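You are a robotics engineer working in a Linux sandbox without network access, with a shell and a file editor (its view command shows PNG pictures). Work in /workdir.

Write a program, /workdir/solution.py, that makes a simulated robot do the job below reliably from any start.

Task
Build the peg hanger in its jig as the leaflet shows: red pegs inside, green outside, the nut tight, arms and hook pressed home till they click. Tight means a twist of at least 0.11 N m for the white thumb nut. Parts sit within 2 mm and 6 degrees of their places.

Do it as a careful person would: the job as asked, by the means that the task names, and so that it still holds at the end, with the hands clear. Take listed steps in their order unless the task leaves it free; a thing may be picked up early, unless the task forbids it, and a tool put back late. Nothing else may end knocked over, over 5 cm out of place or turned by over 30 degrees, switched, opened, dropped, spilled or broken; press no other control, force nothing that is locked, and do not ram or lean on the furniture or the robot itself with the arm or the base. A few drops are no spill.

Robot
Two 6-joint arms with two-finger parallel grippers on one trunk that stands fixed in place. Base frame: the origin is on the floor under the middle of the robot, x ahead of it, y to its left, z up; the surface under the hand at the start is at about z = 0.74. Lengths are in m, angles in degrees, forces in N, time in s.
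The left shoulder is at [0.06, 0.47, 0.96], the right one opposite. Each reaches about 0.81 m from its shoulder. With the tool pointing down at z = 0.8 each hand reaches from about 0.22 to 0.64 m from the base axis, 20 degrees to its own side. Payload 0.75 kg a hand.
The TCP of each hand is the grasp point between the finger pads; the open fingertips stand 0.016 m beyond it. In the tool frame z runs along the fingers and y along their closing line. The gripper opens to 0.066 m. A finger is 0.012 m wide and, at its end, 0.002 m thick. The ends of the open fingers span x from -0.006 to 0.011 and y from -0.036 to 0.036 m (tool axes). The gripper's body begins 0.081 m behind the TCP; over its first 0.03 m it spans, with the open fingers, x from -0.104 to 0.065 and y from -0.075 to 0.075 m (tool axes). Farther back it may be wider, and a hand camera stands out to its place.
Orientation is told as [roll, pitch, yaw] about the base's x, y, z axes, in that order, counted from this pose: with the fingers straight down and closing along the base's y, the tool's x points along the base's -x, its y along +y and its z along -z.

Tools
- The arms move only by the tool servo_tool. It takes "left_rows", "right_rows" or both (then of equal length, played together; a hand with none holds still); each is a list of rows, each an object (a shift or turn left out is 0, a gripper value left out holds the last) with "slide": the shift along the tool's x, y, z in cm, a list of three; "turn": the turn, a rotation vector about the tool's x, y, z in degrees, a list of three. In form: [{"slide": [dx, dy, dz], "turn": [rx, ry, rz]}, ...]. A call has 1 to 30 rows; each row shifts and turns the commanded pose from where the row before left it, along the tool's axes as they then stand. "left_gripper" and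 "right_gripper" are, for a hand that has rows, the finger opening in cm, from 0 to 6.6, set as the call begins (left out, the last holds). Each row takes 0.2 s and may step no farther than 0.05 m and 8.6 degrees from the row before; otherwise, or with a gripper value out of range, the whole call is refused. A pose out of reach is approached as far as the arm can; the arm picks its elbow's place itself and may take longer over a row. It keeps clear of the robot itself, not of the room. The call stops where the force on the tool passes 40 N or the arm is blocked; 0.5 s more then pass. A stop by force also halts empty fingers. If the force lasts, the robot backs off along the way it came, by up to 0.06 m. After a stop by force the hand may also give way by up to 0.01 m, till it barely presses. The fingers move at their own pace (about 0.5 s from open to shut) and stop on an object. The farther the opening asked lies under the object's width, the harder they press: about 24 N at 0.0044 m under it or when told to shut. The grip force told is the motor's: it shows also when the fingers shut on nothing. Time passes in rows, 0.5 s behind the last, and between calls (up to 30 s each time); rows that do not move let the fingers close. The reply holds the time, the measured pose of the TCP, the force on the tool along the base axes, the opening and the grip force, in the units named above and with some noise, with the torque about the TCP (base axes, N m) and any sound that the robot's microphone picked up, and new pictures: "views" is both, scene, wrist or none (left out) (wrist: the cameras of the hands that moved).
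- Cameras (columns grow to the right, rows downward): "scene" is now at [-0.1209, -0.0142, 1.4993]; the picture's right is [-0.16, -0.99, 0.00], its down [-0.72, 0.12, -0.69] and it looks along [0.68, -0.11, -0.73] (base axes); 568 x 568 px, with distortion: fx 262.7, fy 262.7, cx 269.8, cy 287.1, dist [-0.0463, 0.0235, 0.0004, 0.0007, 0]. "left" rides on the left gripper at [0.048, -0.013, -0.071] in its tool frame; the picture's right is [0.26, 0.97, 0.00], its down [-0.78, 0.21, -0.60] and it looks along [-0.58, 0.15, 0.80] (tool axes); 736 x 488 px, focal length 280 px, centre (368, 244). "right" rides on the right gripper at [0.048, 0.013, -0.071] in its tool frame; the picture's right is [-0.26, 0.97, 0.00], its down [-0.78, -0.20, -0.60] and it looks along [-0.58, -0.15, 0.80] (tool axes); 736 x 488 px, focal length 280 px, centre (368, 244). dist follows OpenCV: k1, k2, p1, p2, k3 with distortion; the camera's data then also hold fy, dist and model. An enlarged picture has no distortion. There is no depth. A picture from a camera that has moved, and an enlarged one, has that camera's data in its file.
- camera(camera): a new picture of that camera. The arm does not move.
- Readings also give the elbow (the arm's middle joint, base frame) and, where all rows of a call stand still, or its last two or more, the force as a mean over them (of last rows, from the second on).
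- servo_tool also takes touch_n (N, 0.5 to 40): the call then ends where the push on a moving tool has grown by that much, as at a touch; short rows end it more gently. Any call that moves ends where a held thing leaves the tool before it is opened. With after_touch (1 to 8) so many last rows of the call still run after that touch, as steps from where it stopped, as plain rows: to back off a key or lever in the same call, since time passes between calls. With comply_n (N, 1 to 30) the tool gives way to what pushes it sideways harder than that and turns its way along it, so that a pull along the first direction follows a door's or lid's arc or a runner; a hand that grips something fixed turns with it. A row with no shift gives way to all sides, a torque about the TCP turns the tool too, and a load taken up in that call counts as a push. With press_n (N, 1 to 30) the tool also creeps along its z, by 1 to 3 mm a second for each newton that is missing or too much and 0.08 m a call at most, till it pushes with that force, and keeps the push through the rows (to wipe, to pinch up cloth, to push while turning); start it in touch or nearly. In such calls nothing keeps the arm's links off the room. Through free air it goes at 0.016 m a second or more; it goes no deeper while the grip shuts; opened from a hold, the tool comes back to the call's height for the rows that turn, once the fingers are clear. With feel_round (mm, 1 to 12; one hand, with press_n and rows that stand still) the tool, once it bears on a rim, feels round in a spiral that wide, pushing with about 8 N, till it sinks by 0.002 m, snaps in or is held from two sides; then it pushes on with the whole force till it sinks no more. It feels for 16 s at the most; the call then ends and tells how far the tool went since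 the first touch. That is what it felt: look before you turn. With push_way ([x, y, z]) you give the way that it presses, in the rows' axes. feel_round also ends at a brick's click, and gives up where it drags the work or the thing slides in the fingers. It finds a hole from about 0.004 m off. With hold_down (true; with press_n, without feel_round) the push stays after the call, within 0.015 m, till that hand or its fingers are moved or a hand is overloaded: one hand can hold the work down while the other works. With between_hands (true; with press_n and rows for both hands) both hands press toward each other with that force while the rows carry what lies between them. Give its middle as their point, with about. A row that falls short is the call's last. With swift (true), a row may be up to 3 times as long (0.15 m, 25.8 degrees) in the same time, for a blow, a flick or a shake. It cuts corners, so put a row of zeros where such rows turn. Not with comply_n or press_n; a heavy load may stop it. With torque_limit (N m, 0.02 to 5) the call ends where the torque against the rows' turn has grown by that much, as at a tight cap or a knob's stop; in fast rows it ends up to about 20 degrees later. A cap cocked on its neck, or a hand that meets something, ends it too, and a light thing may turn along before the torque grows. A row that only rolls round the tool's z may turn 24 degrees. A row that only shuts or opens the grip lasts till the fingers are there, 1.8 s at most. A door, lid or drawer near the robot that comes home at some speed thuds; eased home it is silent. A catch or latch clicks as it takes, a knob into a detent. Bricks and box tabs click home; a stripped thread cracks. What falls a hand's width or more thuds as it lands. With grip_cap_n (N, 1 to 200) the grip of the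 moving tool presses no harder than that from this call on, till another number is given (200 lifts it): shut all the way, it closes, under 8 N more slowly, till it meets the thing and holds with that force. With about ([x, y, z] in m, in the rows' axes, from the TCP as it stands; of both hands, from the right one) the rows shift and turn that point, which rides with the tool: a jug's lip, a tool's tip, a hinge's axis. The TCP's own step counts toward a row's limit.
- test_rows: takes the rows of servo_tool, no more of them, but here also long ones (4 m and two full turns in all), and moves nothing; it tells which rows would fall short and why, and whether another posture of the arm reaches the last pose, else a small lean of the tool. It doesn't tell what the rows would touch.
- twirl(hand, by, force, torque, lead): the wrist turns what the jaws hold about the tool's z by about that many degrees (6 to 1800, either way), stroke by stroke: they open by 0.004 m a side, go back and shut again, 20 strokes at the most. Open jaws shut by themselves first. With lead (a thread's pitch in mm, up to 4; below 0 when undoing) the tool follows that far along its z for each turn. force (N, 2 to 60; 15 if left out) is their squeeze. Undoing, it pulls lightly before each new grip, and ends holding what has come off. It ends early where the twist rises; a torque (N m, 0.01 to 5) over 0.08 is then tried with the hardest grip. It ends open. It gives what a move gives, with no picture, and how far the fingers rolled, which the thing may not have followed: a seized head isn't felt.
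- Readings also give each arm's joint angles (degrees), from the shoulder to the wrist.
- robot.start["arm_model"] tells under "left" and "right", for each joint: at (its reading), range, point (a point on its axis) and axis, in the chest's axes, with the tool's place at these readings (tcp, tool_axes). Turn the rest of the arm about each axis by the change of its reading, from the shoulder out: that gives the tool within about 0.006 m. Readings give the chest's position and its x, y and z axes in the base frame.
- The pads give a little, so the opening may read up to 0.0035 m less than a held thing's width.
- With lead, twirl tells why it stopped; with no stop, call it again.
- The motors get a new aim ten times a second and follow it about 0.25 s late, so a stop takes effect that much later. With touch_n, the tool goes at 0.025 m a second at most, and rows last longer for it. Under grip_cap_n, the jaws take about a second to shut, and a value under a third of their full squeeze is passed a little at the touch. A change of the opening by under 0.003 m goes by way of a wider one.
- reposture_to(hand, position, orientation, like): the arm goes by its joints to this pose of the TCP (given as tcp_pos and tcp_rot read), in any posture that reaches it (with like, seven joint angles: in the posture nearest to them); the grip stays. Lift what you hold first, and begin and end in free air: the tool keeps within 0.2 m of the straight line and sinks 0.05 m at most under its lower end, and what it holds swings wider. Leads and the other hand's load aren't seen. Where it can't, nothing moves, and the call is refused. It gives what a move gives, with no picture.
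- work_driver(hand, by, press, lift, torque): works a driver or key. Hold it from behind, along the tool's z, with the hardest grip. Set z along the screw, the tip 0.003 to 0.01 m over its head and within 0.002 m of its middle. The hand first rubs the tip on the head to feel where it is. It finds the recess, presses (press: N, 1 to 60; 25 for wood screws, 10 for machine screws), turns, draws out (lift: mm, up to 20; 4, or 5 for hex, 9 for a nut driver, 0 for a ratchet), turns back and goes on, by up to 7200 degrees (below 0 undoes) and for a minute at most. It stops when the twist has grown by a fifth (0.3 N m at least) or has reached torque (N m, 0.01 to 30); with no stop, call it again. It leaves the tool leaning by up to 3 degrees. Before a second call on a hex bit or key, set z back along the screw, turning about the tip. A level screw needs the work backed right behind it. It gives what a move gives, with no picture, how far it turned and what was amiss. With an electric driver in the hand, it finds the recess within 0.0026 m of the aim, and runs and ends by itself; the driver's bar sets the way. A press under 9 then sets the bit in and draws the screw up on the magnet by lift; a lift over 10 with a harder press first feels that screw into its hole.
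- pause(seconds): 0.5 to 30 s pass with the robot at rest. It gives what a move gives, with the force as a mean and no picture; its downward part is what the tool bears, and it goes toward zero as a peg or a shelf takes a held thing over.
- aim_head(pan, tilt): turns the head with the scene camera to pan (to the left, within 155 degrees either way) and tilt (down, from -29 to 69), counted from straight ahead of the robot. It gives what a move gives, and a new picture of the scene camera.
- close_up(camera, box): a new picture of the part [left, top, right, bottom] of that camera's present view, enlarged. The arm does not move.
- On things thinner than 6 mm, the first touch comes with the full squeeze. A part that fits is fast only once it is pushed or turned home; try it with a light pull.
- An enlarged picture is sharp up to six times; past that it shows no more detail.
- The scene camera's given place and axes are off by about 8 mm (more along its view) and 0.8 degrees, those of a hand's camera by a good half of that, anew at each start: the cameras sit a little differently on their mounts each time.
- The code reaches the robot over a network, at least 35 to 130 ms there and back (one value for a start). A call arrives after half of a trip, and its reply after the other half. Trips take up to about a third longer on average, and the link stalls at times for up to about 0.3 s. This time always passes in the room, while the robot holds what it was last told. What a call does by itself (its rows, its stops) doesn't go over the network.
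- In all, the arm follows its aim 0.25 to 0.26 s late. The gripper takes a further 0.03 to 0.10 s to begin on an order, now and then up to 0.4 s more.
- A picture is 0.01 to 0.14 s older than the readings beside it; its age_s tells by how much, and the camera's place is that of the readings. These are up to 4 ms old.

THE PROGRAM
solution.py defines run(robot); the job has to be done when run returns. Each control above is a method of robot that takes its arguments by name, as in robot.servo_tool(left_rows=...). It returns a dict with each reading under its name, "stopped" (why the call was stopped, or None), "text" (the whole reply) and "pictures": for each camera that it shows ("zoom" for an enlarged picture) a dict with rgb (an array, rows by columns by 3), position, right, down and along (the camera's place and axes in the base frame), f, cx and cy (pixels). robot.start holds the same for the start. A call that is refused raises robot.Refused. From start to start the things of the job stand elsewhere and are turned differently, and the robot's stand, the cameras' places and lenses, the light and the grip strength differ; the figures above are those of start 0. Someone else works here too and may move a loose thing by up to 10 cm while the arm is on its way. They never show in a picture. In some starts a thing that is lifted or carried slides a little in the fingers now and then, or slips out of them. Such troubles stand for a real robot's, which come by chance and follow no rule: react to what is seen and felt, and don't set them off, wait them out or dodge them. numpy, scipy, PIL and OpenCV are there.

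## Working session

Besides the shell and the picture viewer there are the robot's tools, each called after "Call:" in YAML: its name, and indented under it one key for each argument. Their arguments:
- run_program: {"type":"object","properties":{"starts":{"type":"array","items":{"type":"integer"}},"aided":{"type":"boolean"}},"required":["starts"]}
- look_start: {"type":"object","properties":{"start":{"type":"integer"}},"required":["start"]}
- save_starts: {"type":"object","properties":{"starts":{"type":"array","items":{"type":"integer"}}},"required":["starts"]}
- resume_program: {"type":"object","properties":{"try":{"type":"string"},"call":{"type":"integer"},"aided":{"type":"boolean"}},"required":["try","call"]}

Start 0 reads:
time: 0.0
left_tcp_pos: [0.4328, 0.3423, 1.0583]
left_tcp_rot: [0.3, 1.2, -0.2]
left_ft_force: [0.0, 0.3, -0.3]
left_ft_torque: [0.04, 0.03, 0.01]
left_width: 0.0659
left_finger_force: 0.1
left_joint angles: [18.9, 7.5, 0.0, 80.9, 0.1, 92.8, 18.6]
left_elbow: [0.153, 0.438, 1.2502]
right_tcp_pos: [0.37, -0.6565, 1.0157]
right_tcp_rot: [0.9, 1.5, -0.2]
right_ft_force: [-0.3, 0.6, 0.2]
right_ft_torque: [-0.03, -0.03, 0.04]
right_width: 0.0659
right_finger_force: 0.0
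right_joint angles: [-31.0, 2.2, 0.0, 95.9, 0.0, 83.7, -30.9]
right_elbow: [0.1211, -0.5071, 1.2581]
chest position: [0.0, 0.0001, 0.9602]
chest axes: [[1.0, 0.0, 0.0], [0.0, 1.0, 0.0], [0.0, 0.0, 1.0]]
head pan, tilt: [-9.3, 46.5]
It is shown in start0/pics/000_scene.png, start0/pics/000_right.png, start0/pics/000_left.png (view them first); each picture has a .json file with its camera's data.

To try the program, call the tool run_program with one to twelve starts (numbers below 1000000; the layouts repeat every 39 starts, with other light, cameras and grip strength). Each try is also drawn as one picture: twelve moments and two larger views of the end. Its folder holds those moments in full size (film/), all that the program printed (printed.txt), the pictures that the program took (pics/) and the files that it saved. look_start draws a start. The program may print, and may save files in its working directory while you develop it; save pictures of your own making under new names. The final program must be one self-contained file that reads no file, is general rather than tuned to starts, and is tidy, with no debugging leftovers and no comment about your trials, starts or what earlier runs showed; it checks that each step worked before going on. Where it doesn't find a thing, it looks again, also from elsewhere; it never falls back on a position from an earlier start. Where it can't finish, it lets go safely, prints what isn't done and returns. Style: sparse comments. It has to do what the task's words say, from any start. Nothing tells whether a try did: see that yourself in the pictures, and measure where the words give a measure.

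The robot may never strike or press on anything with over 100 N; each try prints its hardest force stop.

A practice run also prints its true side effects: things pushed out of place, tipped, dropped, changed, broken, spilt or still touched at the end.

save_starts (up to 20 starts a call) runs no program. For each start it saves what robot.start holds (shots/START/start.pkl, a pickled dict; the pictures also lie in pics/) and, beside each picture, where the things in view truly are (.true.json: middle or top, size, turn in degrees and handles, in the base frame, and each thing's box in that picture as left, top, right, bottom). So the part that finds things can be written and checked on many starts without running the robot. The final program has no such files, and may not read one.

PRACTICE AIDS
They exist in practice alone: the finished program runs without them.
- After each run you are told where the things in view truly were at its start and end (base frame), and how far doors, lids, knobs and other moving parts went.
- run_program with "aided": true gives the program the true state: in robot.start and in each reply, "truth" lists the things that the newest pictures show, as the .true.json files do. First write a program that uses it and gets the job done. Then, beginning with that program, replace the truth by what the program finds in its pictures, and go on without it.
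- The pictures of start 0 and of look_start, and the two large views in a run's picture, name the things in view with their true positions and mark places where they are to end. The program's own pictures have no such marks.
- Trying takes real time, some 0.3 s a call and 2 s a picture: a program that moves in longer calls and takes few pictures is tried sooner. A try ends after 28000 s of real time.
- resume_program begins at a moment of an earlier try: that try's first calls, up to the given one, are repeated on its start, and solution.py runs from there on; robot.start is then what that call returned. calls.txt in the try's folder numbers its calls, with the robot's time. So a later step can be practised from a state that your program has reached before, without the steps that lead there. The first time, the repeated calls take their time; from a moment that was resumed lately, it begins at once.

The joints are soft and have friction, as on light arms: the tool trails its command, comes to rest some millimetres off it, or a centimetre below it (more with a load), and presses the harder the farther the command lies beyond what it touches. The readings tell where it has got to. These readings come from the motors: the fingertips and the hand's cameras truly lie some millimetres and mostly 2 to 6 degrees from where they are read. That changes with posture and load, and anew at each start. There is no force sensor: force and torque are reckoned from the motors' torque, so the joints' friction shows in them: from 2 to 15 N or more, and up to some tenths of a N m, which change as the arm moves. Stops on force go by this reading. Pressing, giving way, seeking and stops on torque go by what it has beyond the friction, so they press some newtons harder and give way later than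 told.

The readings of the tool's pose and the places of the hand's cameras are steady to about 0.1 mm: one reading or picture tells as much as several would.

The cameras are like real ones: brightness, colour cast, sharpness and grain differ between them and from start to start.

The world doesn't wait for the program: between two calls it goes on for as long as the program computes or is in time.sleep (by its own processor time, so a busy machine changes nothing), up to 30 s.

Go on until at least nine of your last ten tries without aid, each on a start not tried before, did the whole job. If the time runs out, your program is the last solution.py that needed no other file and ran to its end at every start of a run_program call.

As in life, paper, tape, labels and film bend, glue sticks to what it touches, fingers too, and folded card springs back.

```bash
cd /workdir; ls -laR . | head -50; cat start0/pics/*.json; nproc; free -g; python3 -c "import numpy, scipy, cv2, PIL; print(numpy.__version__, scipy.__version__, cv2.__version__, PIL.__version__)"; python3 --version
```

```text
.:
total 16
drwxr-xr-x  4 agent agent 4096 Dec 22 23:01 .
drwxr-xr-x 22 root  root  4096 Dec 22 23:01 ..
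drwxr-xr-x  2 agent agent 4096 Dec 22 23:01 pics
drwxr-xr-x  3 agent agent 4096 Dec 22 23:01 start0

./pics:
total 8
drwxr-xr-x 2 agent agent 4096 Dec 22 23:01 .
drwxr-xr-x 4 agent agent 4096 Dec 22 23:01 ..

./start0:
total 12
drwxr-xr-x 3 agent agent 4096 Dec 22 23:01 .
drwxr-xr-x 4 agent agent 4096 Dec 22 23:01 ..
drwxr-xr-x 2 agent agent 4096 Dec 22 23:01 pics

./start0/pics:
total 1208
drwxr-xr-x 2 agent agent   4096 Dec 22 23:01 .
drwxr-xr-x 3 agent agent   4096 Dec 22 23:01 ..
-rw-r--r-- 1 agent agent    196 Jan  1  1970 000_left.json
-rw-r--r-- 1 agent agent 436122 Jan  1  1970 000_left.png
-rw-r--r-- 1 agent agent    196 Jan  1  1970 000_right.json
-rw-r--r-- 1 agent agent 373071 Jan  1  1970 000_right.png
-rw-r--r-- 1 agent agent    279 Jan  1  1970 000_scene.json
-rw-r--r-- 1 agent agent 398841 Jan  1  1970 000_scene.png
{"position": [0.3859, 0.3296, 1.1302], "right": [-0.2537, 0.9672, 0.0111], "down": [0.7887, 0.2002, 0.5813], "along": [0.56, 0.1563, -0.8136], "f": 279.9, "cx": 368.0, "cy": 244.0, "age_s": 0.048}{"position": [0.3239, -0.645, 1.0874], "right": [0.2583, 0.966, 0.0085], "down": [0.7907, -0.2164, 0.5726], "along": [0.555, -0.1412, -0.8198], "f": 279.9, "cx": 368.0, "cy": 244.0, "age_s": 0.03}{"position": [-0.1209, -0.0142, 1.4993], "right": [-0.1624, -0.9867, 0.0], "down": [-0.7163, 0.1179, -0.6878], "along": [0.6786, -0.1117, -0.7259], "f": 262.7, "cx": 269.8, "cy": 287.1, "fy": 262.7, "dist": [-0.0463, 0.0235, 0.0004, 0.0007, 0], "model": "radial", "age_s": 0.027}2
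               total        used        free      shared  buff/cache   available
Mem:               3           0           3           0           0           3
Swap:              0           0           0
2.3.5 1.16.1 4.12.0 12.3.0
Python 3.13.15
```

View /workdir/start0/pics/000_scene.png

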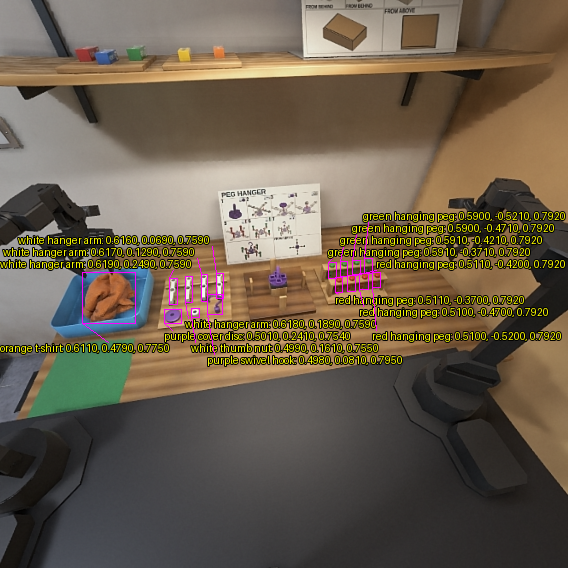

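View /workdir/start0/pics/000_left.png

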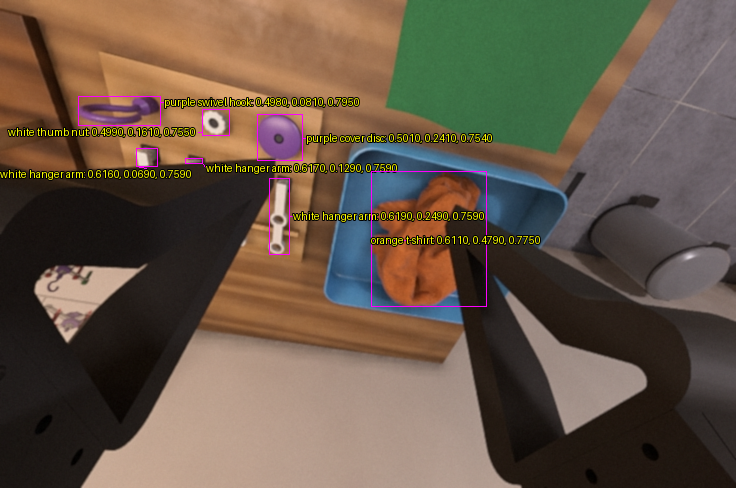

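View /workdir/start0/pics/000_right.png

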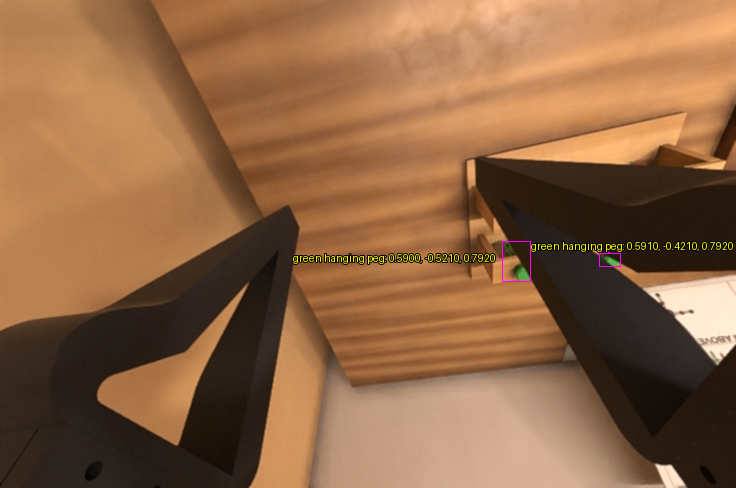

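Call:
save_starts:
  starts: [0,1,2,3,4,5,6,7,8,9,10,11,12,13,14,15,16,17,18,19]

```text
shots/0: start.pkl, pics/000_scene.true.json, pics/000_right.true.json, pics/000_left.true.json
shots/1: start.pkl, pics/000_scene.true.json, pics/000_right.true.json, pics/000_left.true.json
shots/2: start.pkl, pics/000_scene.true.json, pics/000_right.true.json, pics/000_left.true.json
shots/3: start.pkl, pics/000_scene.true.json, pics/000_right.true.json, pics/000_left.true.json
shots/4: start.pkl, pics/000_scene.true.json, pics/000_right.true.json, pics/000_left.true.json
shots/5: start.pkl, pics/000_scene.true.json, pics/000_right.true.json, pics/000_left.true.json
shots/6: start.pkl, pics/000_scene.true.json, pics/000_right.true.json, pics/000_left.true.json
shots/7: start.pkl, pics/000_scene.true.json, pics/000_right.true.json, pics/000_left.true.json
shots/8: start.pkl, pics/000_scene.true.json, pics/000_right.true.json, pics/000_left.true.json
shots/9: start.pkl, pics/000_scene.true.json, pics/000_right.true.json, pics/000_left.true.json
shots/10: start.pkl, pics/000_scene.true.json, pics/000_right.true.json, pics/000_left.true.json
shots/11: start.pkl, pics/000_scene.true.json, pics/000_right.true.json, pics/000_left.true.json
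shots/12: start.pkl, pics/000_scene.true.json, pics/000_right.true.json, pics/000_left.true.json
shots/13: start.pkl, pics/000_scene.true.json, pics/000_right.true.json, pics/000_left.true.json
shots/14: start.pkl, pics/000_scene.true.json, pics/000_right.true.json, pics/000_left.true.json
shots/15: start.pkl, pics/000_scene.true.json, pics/000_right.true.json, pics/000_left.true.json
shots/16: start.pkl, pics/000_scene.true.json, pics/000_right.true.json, pics/000_left.true.json
shots/17: start.pkl, pics/000_scene.true.json, pics/000_right.true.json, pics/000_left.true.json
shots/18: start.pkl, pics/000_scene.true.json, pics/000_right.true.json, pics/000_left.true.json
shots/19: start.pkl, pics/000_scene.true.json, pics/000_right.true.json, pics/000_left.true.json
```

```bash
cd /workdir; cat > solution.py <<'EOF'
import pickle
def run(robot):
    print(robot.start.keys())
    print(robot.start['arm_model'])
    print(robot.start['text'])
    for box in ([210,175,330,270],[215,185,275,230],[265,180,325,225],[215,215,275,265],[265,215,325,265],[240,250,320,320],[150,265,235,335],[320,250,395,305]):
        r = robot.close_up(camera='scene', box=box)
        print(r['text'])
        print({k:(v if k!='rgb' else v.shape) for k,v in r['pictures']['zoom'].items()})
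    print([x for x in dir(robot)])
EOF
```

```text
(no output)
```

Call:
run_program:
  starts: [0]
  aided: true

```text
start 0: the program ran to its end; ended at 0 s after 8 calls; force stops 0; side effects: none; picture: runs/002_start0/film.png
truly, at the start (base frame, m): white hanger arm middle [0.619, 0.249, 0.759], turned -1.0 degrees; red hanging peg middle [0.511, -0.37, 0.792], turned -91.0 degrees; green hanging peg middle [0.591, -0.371, 0.792], turned -91.0 degrees; white hanger arm middle [0.618, 0.189, 0.759], turned -1.0 degrees; red hanging peg middle [0.511, -0.42, 0.792], turned -91.0 degrees; green hanging peg middle [0.591, -0.421, 0.792], turned -91.0 degrees; white hanger arm middle [0.617, 0.129, 0.759], turned -1.0 degrees; red hanging peg middle [0.51, -0.47, 0.792], turned -91.0 degrees; green hanging peg middle [0.59, -0.471, 0.792], turned -91.0 degrees; white hanger arm middle [0.616, 0.069, 0.759], turned -1.0 degrees; red hanging peg middle [0.51, -0.52, 0.792], turned -91.0 degrees; green hanging peg middle [0.59, -0.521, 0.792], turned -91.0 degrees; purple cover disc middle [0.501, 0.241, 0.754], turned 89.0 degrees; white thumb nut middle [0.499, 0.161, 0.755], turned 89.0 degrees; purple swivel hook middle [0.498, 0.081, 0.795], turned -91.0 degrees; orange t-shirt middle [0.611, 0.479, 0.775], its own corners (two of the hem, then the upper outer ends) [[0.583, 0.445, 0.746], [0.594, 0.503, 0.745], [0.579, 0.565, 0.745], [0.648, 0.431, 0.745]], the middle of its top edge [0.627, 0.535, 0.766], 20% lying open
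truly, at the end (base frame, m): white hanger arm middle [0.619, 0.249, 0.759], turned -1.0 degrees; red hanging peg middle [0.511, -0.37, 0.792], turned -91.0 degrees; green hanging peg middle [0.591, -0.371, 0.792], turned -91.0 degrees; white hanger arm middle [0.618, 0.189, 0.759], turned -1.0 degrees; red hanging peg middle [0.511, -0.42, 0.792], turned -91.0 degrees; green hanging peg middle [0.591, -0.421, 0.792], turned -91.0 degrees; white hanger arm middle [0.617, 0.129, 0.759], turned -1.0 degrees; red hanging peg middle [0.51, -0.47, 0.792], turned -91.0 degrees; green hanging peg middle [0.59, -0.471, 0.792], turned -91.0 degrees; white hanger arm middle [0.616, 0.069, 0.759], turned -1.0 degrees; red hanging peg middle [0.51, -0.52, 0.792], turned -91.0 degrees; green hanging peg middle [0.59, -0.521, 0.792], turned -91.0 degrees; purple cover disc middle [0.501, 0.241, 0.754], turned 89.0 degrees; white thumb nut middle [0.499, 0.161, 0.755], turned 89.0 degrees; purple swivel hook middle [0.498, 0.081, 0.795], turned -91.0 degrees; orange t-shirt middle [0.611, 0.479, 0.775], its own corners (two of the hem, then the upper outer ends) [[0.583, 0.445, 0.746], [0.594, 0.503, 0.745], [0.579, 0.565, 0.745], [0.648, 0.431, 0.745]], the middle of its top edge [0.627, 0.535, 0.766], 20% lying open
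t': array([-0.1624, -0.9867,  0.    ]), 'down': array([-0.7163,  0.1179, -0.6878]), 'along': array([ 0.6786, -0.1117, -0.7259]), 'f': 2463.8, 'cx': 518.9, 'cy': 1035.5, 'age_s': 0.036, 'rgb': (568, 568, 3)}
9.38 times; it has an f, cx and cy of its own
{'position': array([-0.1209, -0.0142,  1.4993]), 'right': array([-0.1624, -0.9867,  0.    ]), 'down': array([-0.7163,  0.1179, -0.6878]), 'along': array([ 0.6786, -0.1117, -0.7259]), 'f': 2463.8, 'cx': 45.7, 'cy': 1082.8, 'age_s': 0.019, 'rgb': (568, 568, 3)}
9.41 times; it has an f, cx and cy of its own
{'position': array([-0.1209, -0.0142,  1.4993]), 'right': array([-0.1624, -0.9867,  0.    ]), 'down': array([-0.7163,  0.1179, -0.6877]), 'along': array([ 0.6786, -0.1117, -0.726 ]), 'f': 2470.7, 'cx': 518.8, 'cy': 729.0, 'age_s': 0.036, 'rgb': (568, 568, 3)}
9.42 times; it has an f, cx and cy of its own
{'position': array([-0.1209, -0.0142,  1.4993]), 'right': array([-0.1624, -0.9867,  0.    ]), 'down': array([-0.7163,  0.1179, -0.6877]), 'along': array([ 0.6786, -0.1117, -0.7259]), 'f': 2474.2, 'cx': 45.1, 'cy': 729.3, 'age_s': 0.019, 'rgb': (568, 568, 3)}
7.08 times; it has an f, cx and cy of its own
{'position': array([-0.1209, -0.0142,  1.4993]), 'right': array([-0.1624, -0.9867,  0.    ]), 'down': array([-0.7163,  0.1179, -0.6878]), 'along': array([ 0.6786, -0.1117, -0.7259]), 'f': 1861.0, 'cx': 211.7, 'cy': 298.7, 'age_s': 0.035, 'rgb': (568, 568, 3)}
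6.58 times; it has an f, cx and cy of its own
{'position': array([-0.1209, -0.0142,  1.4993]), 'right': array([-0.1624, -0.9867,  0.    ]), 'down': array([-0.7163,  0.1179, -0.6878]), 'along': array([ 0.6786, -0.1117, -0.7259]), 'f': 1729.8, 'cx': 797.5, 'cy': 198.1, 'age_s': 0.019, 'rgb': (568, 568, 3)}
7.47 times; it has an f, cx and cy of its own
{'position': array([-0.1209, -0.0142,  1.4993]), 'right': array([-0.1624, -0.9867,  0.    ]), 'down': array([-0.7163,  0.1179, -0.6877]), 'along': array([ 0.6786, -0.1117, -0.7259]), 'f': 1961.6, 'cx': -375.6, 'cy': 356.5, 'age_s': 0.035, 'rgb': (568, 568, 3)}
['Refused', '__class__', '__delattr__', '__dict__', '__dir__', '__doc__', '__eq__', '__firstlineno__', '__format__', '__ge__', '__getattr__', '__getattribute__', '__getstate__', '__gt__', '__hash__', '__init__', '__init_subclass__', '__le__', '__lt__', '__module__', '__ne__', '__new__', '__reduce__', '__reduce_ex__', '__repr__', '__setattr__', '__sizeof__', '__static_attributes__', '__str__', '__subclasshook__', '__weakref__', '_answer', '_n', 'start']
```

```bash
cd /workdir; ls -R runs | head -50; head -c 6000 runs/002_start0/printed.txt; cat shots/0/pics/000_scene.true.json
```

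```text
runs:
002_start0

runs/002_start0:
calls.txt
film
film.png
pics
printed.txt
solution.py

runs/002_start0/film:
00_0s.png
01_0s.png
02_0s.png
03_0s.png
04_0s.png
05_0s.png
06_0s.png
07_0s.png
08_0s.png
09_0s.png
10_0s.png
11_0s.png

runs/002_start0/pics:
000_left.json
000_left.png
000_right.json
000_right.png
000_scene.json
000_scene.png
001_zoom.json
001_zoom.png
002_zoom.json
002_zoom.png
003_zoom.json
003_zoom.png
004_zoom.json
004_zoom.png
005_zoom.json
005_zoom.png
006_zoom.json
006_zoom.png
007_zoom.json
007_zoom.png
008_zoom.json
008_zoom.png
dict_keys(['stopped', 'text', 'time', 'left_tcp_pos', 'left_tcp_rot', 'left_ft_force', 'left_ft_torque', 'left_width', 'left_finger_force', 'left_joint angles', 'left_elbow', 'right_tcp_pos', 'right_tcp_rot', 'right_ft_force', 'right_ft_torque', 'right_width', 'right_finger_force', 'right_joint angles', 'right_elbow', 'chest position', 'chest axes', 'head pan, tilt', 'truth', 'pictures', 'arm_model'])
{'left': {'at': [18.85, 7.53, 0.0, 80.9, 0.09, 92.81, 18.64], 'range': [[-175.0, 175.0], [-104.0, 70.0], [0.0, 0.0], [2.0, 178.0], [-175.0, 175.0], [-105.0, 126.0], [-175.0, 175.0]], 'point': [[0.06, 0.47, -0.048], [0.06, 0.47, 0.0], [0.06, 0.47, 0.0], [0.1531, 0.4382, 0.2896], [0.3423, 0.3736, 0.2951], [0.4369, 0.3413, 0.2978], [0.4347, 0.3419, 0.1931]], 'axis': [[0.0, 0.0, -1.0], [0.3232, 0.9463, 0.0], [0.0, 0.0, 0.0], [0.3232, 0.9463, 0.0], [-0.946, 0.323, -0.0274], [0.3232, 0.9463, -0.0016], [0.0211, -0.0055, 0.9998]], 'slides': [False, False, False, False, False, False, False], 'tcp': [0.4327, 0.3424, 0.0981], 'tool_axes': [[-0.9998, 0.0029, 0.0203], [0.003, 1.0, 0.0054], [-0.0203, 0.0055, -0.9998]]}, 'right': {'at': [-31.03, 2.17, 0.0, 95.91, -0.02, 83.66, -30.89], 'range': [[-175.0, 175.0], [-104.0, 70.0], [0.0, 0.0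], [2.0, 178.0], [-175.0, 175.0], [-105.0, 126.0], [-175.0, 175.0]], 'point': [[0.06, -0.47, -0.0481], [0.06, -0.47, 0.0], [0.06, -0.47, 0.0], [0.1207, -0.5065, 0.2975], [0.2904, -0.6086, 0.2694], [0.3752, -0.6596, 0.2554], [0.3725, -0.658, 0.1507]], 'axis': [[0.0, 0.0, 1.0], [0.5154, 0.8569, 0.0], [0.0, 0.0, 0.0], [0.5154, 0.8569, 0.0], [0.8484, -0.5103, -0.1405], [0.5154, 0.8569, -0.0003], [-0.0261, 0.0154, -0.9995]], 'slides': [False, False, False, False, False, False, False], 'tcp': [0.3701, -0.6565, 0.0557], 'tool_axes': [[-0.9997, 0.0029, 0.0253], [0.0033, 0.9999, 0.0153], [-0.0253, 0.0154, -0.9996]]}}
time: 0.0
left_tcp_pos: [0.4328, 0.3423, 1.0583]
left_tcp_rot: [0.3, 1.2, -0.2]
left_ft_force: [0.0, 0.3, -0.3]
left_ft_torque: [0.04, 0.03, 0.01]
left_width: 0.0659
left_finger_force: 0.1
left_joint angles: [18.9, 7.5, 0.0, 80.9, 0.1, 92.8, 18.6]
left_elbow: [0.153, 0.438, 1.2502]
right_tcp_pos: [0.37, -0.6565, 1.0157]
right_tcp_rot: [0.9, 1.5, -0.2]
right_ft_force: [-0.3, 0.6, 0.2]
right_ft_torque: [-0.03, -0.03, 0.04]
right_width: 0.0659
right_finger_force: 0.0
right_joint angles: [-31.0, 2.2, 0.0, 95.9, 0.0, 83.7, -30.9]
right_elbow: [0.1211, -0.5071, 1.2581]
chest position: [0.0, 0.0001, 0.9602]
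chest axes: [[1.0, 0.0, 0.0], [0.0, 1.0, 0.0], [0.0, 0.0, 1.0]]
head pan, tilt: [-9.3, 46.5]
4.69 times; it has an f, cx and cy of its own
{'position': array([-0.1209, -0.0142,  1.4993]), 'right': array([-0.1624, -0.9867,  0.    ]), 'down': array([-0.7163,  0.1179, -0.6878]), 'along': array([ 0.6786, -0.1117, -0.7259]), 'f': 1231.0, 'cx': 283.3, 'cy': 589.6, 'age_s': 0.02, 'rgb': (568, 568, 3)}
9.38 times; it has an f, cx and cy of its own
{'position': array([-0.1209, -0.0142,  1.4993]), 'right': array([-0.1624, -0.9867,  0.    ]), 'down': array([-0.7163,  0.1179, -0.6878]), 'along': array([ 0.6786, -0.1117, -0.7259]), 'f': 2463.8, 'cx': 518.9, 'cy': 1035.5, 'age_s': 0.036, 'rgb': (568, 568, 3)}
9.38 times; it has an f, cx and cy of its own
{'position': array([-0.1209, -0.0142,  1.4993]), 'right': array([-0.1624, -0.9867,  0.    ]), 'down': array([-0.7163,  0.1179, -0.6878]), 'along': array([ 0.6786, -0.1117, -0.7259]), 'f': 2463.8, 'cx': 45.7, 'cy': 1082.8, 'age_s': 0.019, 'rgb': (568, 568, 3)}
9.41 times; it has an f, cx and cy of its own
{'position': array([-0.1209, -0.0142,  1.4993]), 'right': array([-0.1624, -0.9867,  0.    ]), 'down': array([-0.7163,  0.1179, -0.6877]), 'along': array([ 0.6786, -0.1117, -0.726 ]), 'f': 2470.7, 'cx': 518.8, 'cy': 729.0, 'age_s': 0.036, 'rgb': (568, 568, 3)}
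9.42 times; it has an f, cx and cy of its own
{'position': array([-0.1209, -0.0142,  1.4993]), 'right': array([-0.1624, -0.9867,  0.    ]), 'down': array([-0.7163,  0.1179, -0.6877]), 'along': array([ 0.6786, -0.1117, -0.7259]), 'f': 2474.2, 'cx': 45.1, 'cy': 729.3, 'age_s': 0.019, 'rgb': (568, 568, 3)}
7.08 times; it has an f, cx and cy of its own
{'position': array([-0.1209, -0.0142,  1.4993]), 'right': array([-0.1624, -0.9867,  0.    ]), 'down': array([-0.7163,  0.1179, -0.6878]), 'along': array([ 0.6786, -0.1117, -0.7259]), 'f': 1861.0, 'cx': 211.7, 'cy': 298.7, 'age_s': 0.035, 'rgb': (568, 568, 3)}
6.58 times; it has an f, cx and cy of its own
{'position': array([-0.1209, -0.0142,  1.4993]), 'right': array([-0.1624, -0.9867,  0.    ]), 'down': array([-0.7163,  0.1179, -0.6878]), 'along': array([ 0.6786, -0.1117, -0.7259]), 'f': 1729.8, 'cx': 797.5, 'cy': 198.1, 'age_s': 0.019, 'rgb': (568, 568, 3)}
7.47 times; it has an f, cx and cy of its own
{'position': array([-0.1209, -0.0142,  1.4993]), 'right': array([-0.1624, -0.9867,  0.    ]), 'down': array([-0.7163,  0.1179, -0.6877]), 'along': array([ 0.6786, -0.1117, -0.7259]), 'f': 1961.6, 'cx': -375.6, 'cy': 356.5, 'age_s': 0.035, 'rgb': (568, 568, 3)}
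['Refused', '__class__', '__delattr__', '__dict__', '__dir__', '__doc__', '__eq__', '__firstlineno__', '__format__', '__ge__', '__getattr__', '__getattribute__', '__getstate__', '__gt__', '__hash__', '__init__', '__init_subclass__', '__le__', '__lt__', '__module__', '__ne__', '__new__', '__reduce__', '__reduce_ex__', '__repr__', '__setattr__', '__sizeof__', '__static_attributes__', '__str__', '__subclasshook__', '__weakref__', '_answer', '_n', 'start']
{"time_s": 0.0, "things": [{"name": "white hanger arm", "centre": [0.619, 0.249, 0.759], "size": [0.122, 0.023, 0.021], "yaw": -1.0, "tilt": 0, "foot_top_z": [0.749, 0.77], "box": [169, 278, 177, 304]}, {"name": "red hanging peg", "centre": [0.511, -0.37, 0.792], "size": [0.022, 0.022, 0.07], "yaw": -91.0, "tilt": 0, "foot_top_z": [0.757, 0.827], "box": [335, 277, 342, 292]}, {"name": "green hanging peg", "centre": [0.591, -0.371, 0.792], "size": [0.022, 0.022, 0.07], "yaw": -91.0, "tilt": 0, "foot_top_z": [0.757, 0.827], "box": [328, 262, 336, 278]}, {"name": "white hanger arm", "centre": [0.618, 0.189, 0.759], "size": [0.122, 0.023, 0.021], "yaw": -1.0, "tilt": 0, "foot_top_z": [0.749, 0.77], "box": [185, 276, 192, 302]}, {"name": "red hanging peg", "centre": [0.511, -0.42, 0.792], "size": [0.022, 0.022, 0.07], "yaw": -91.0, "tilt": 0, "foot_top_z": [0.757, 0.827], "box": [347, 275, 355, 291]}, {"name": "green hanging peg", "centre": [0.591, -0.421, 0.792], "size": [0.022, 0.022, 0.07], "yaw": -91.0, "tilt": 0, "foot_top_z": [0.757, 0.827], "box": [340, 261, 347, 276]}, {"name": "white hanger arm", "centre": [0.617, 0.129, 0.759], "size": [0.122, 0.023, 0.021], "yaw": -1.0, "tilt": 0, "foot_top_z": [0.749, 0.77], "box": [201, 274, 207, 301]}, {"name": "red hanging peg", "centre": [0.51, -0.47, 0.792], "size": [0.022, 0.022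, 0.07], "yaw": -91.0, "tilt": 0, "foot_top_z": [0.757, 0.827], "box": [359, 273, 368, 289]}, {"name": "green hanging peg", "centre": [0.59, -0.471, 0.792], "size": [0.022, 0.022, 0.07], "yaw": -91.0, "tilt": 0, "foot_top_z": [0.757, 0.827], "box": [352, 260, 360, 274]}, {"name": "white hanger arm", "centre": [0.616, 0.069, 0.759], "size": [0.122, 0.023, 0.021], "yaw": -1.0, "tilt": 0, "foot_top_z": [0.749, 0.77], "box": [216, 273, 223, 298]}, {"name": "red hanging peg", "centre": [0.51, -0.52, 0.792], "size": [0.022, 0.022, 0.07], "yaw": -91.0, "tilt": 0, "foot_top_z": [0.757, 0.827], "box": [372, 272, 380, 287]}, {"name": "green hanging peg", "centre": [0.59, -0.521, 0.792], "size": [0.022, 0.022, 0.07], "yaw": -91.0, "tilt": 0, "foot_top_z": [0.757, 0.827], "box": [364, 258, 372, 273]}, {"name": "purple cover disc", "centre": [0.501, 0.241, 0.754], "size": [0.054, 0.054, 0.011], "yaw": 89.0, "tilt": 0, "foot_top_z": [0.749, 0.76], "box": [164, 309, 181, 323]}, {"name": "white thumb nut", "centre": [0.499, 0.161, 0.755], "size": [0.027, 0.027, 0.013], "yaw": 89.0, "tilt": 0, "foot_top_z": [0.749, 0.762], "box": [191, 308, 199, 317]}, {"name": "purple swivel hook", "centre": [0.498, 0.081, 0.795], "size": [0.054, 0.02, 0.093], "yaw": -91.0, "tilt": 0, "foot_top_z": [0.749, 0.842], "box": [207, 294, 222, 314]}, {"name": "orange t-shirt", "centre": [0.611, 0.479, 0.775], "corners": [[0.497, 0.503, 0.747], [0.575, 0.382, 0.761], [0.723, 0.47, 0.793], [0.585, 0.578, 0.757]], "top_z": 0.841, "own_corners": [[0.583, 0.445, 0.746], [0.594, 0.503, 0.745], [0.579, 0.565, 0.745], [0.648, 0.431, 0.745]], "lies_open": 0.2, "neck": [0.627, 0.535, 0.766], "box": [82, 272, 135, 323]}]}
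```

```bash
cd /workdir; mkdir -p tmp; python3 -c "
from PIL import Image
ims=[Image.open(f'runs/002_start0/pics/00{i}_zoom.png') for i in (2,3,4,5)]
W=Image.new('RGB',(1136,1136))
for i,m in enumerate(ims): W.paste(m,((i%2)*568,(i//2)*568))
W.save('tmp/a.png')
ims=[Image.open(f'runs/002_start0/pics/00{i}_zoom.png') for i in (1,6,7,8)]
W=Image.new('RGB',(1136,1136))
for i,m in enumerate(ims): W.paste(m,((i%2)*568,(i//2)*568))
W.save('tmp/b.png')
"
```

```text
(no output)
```

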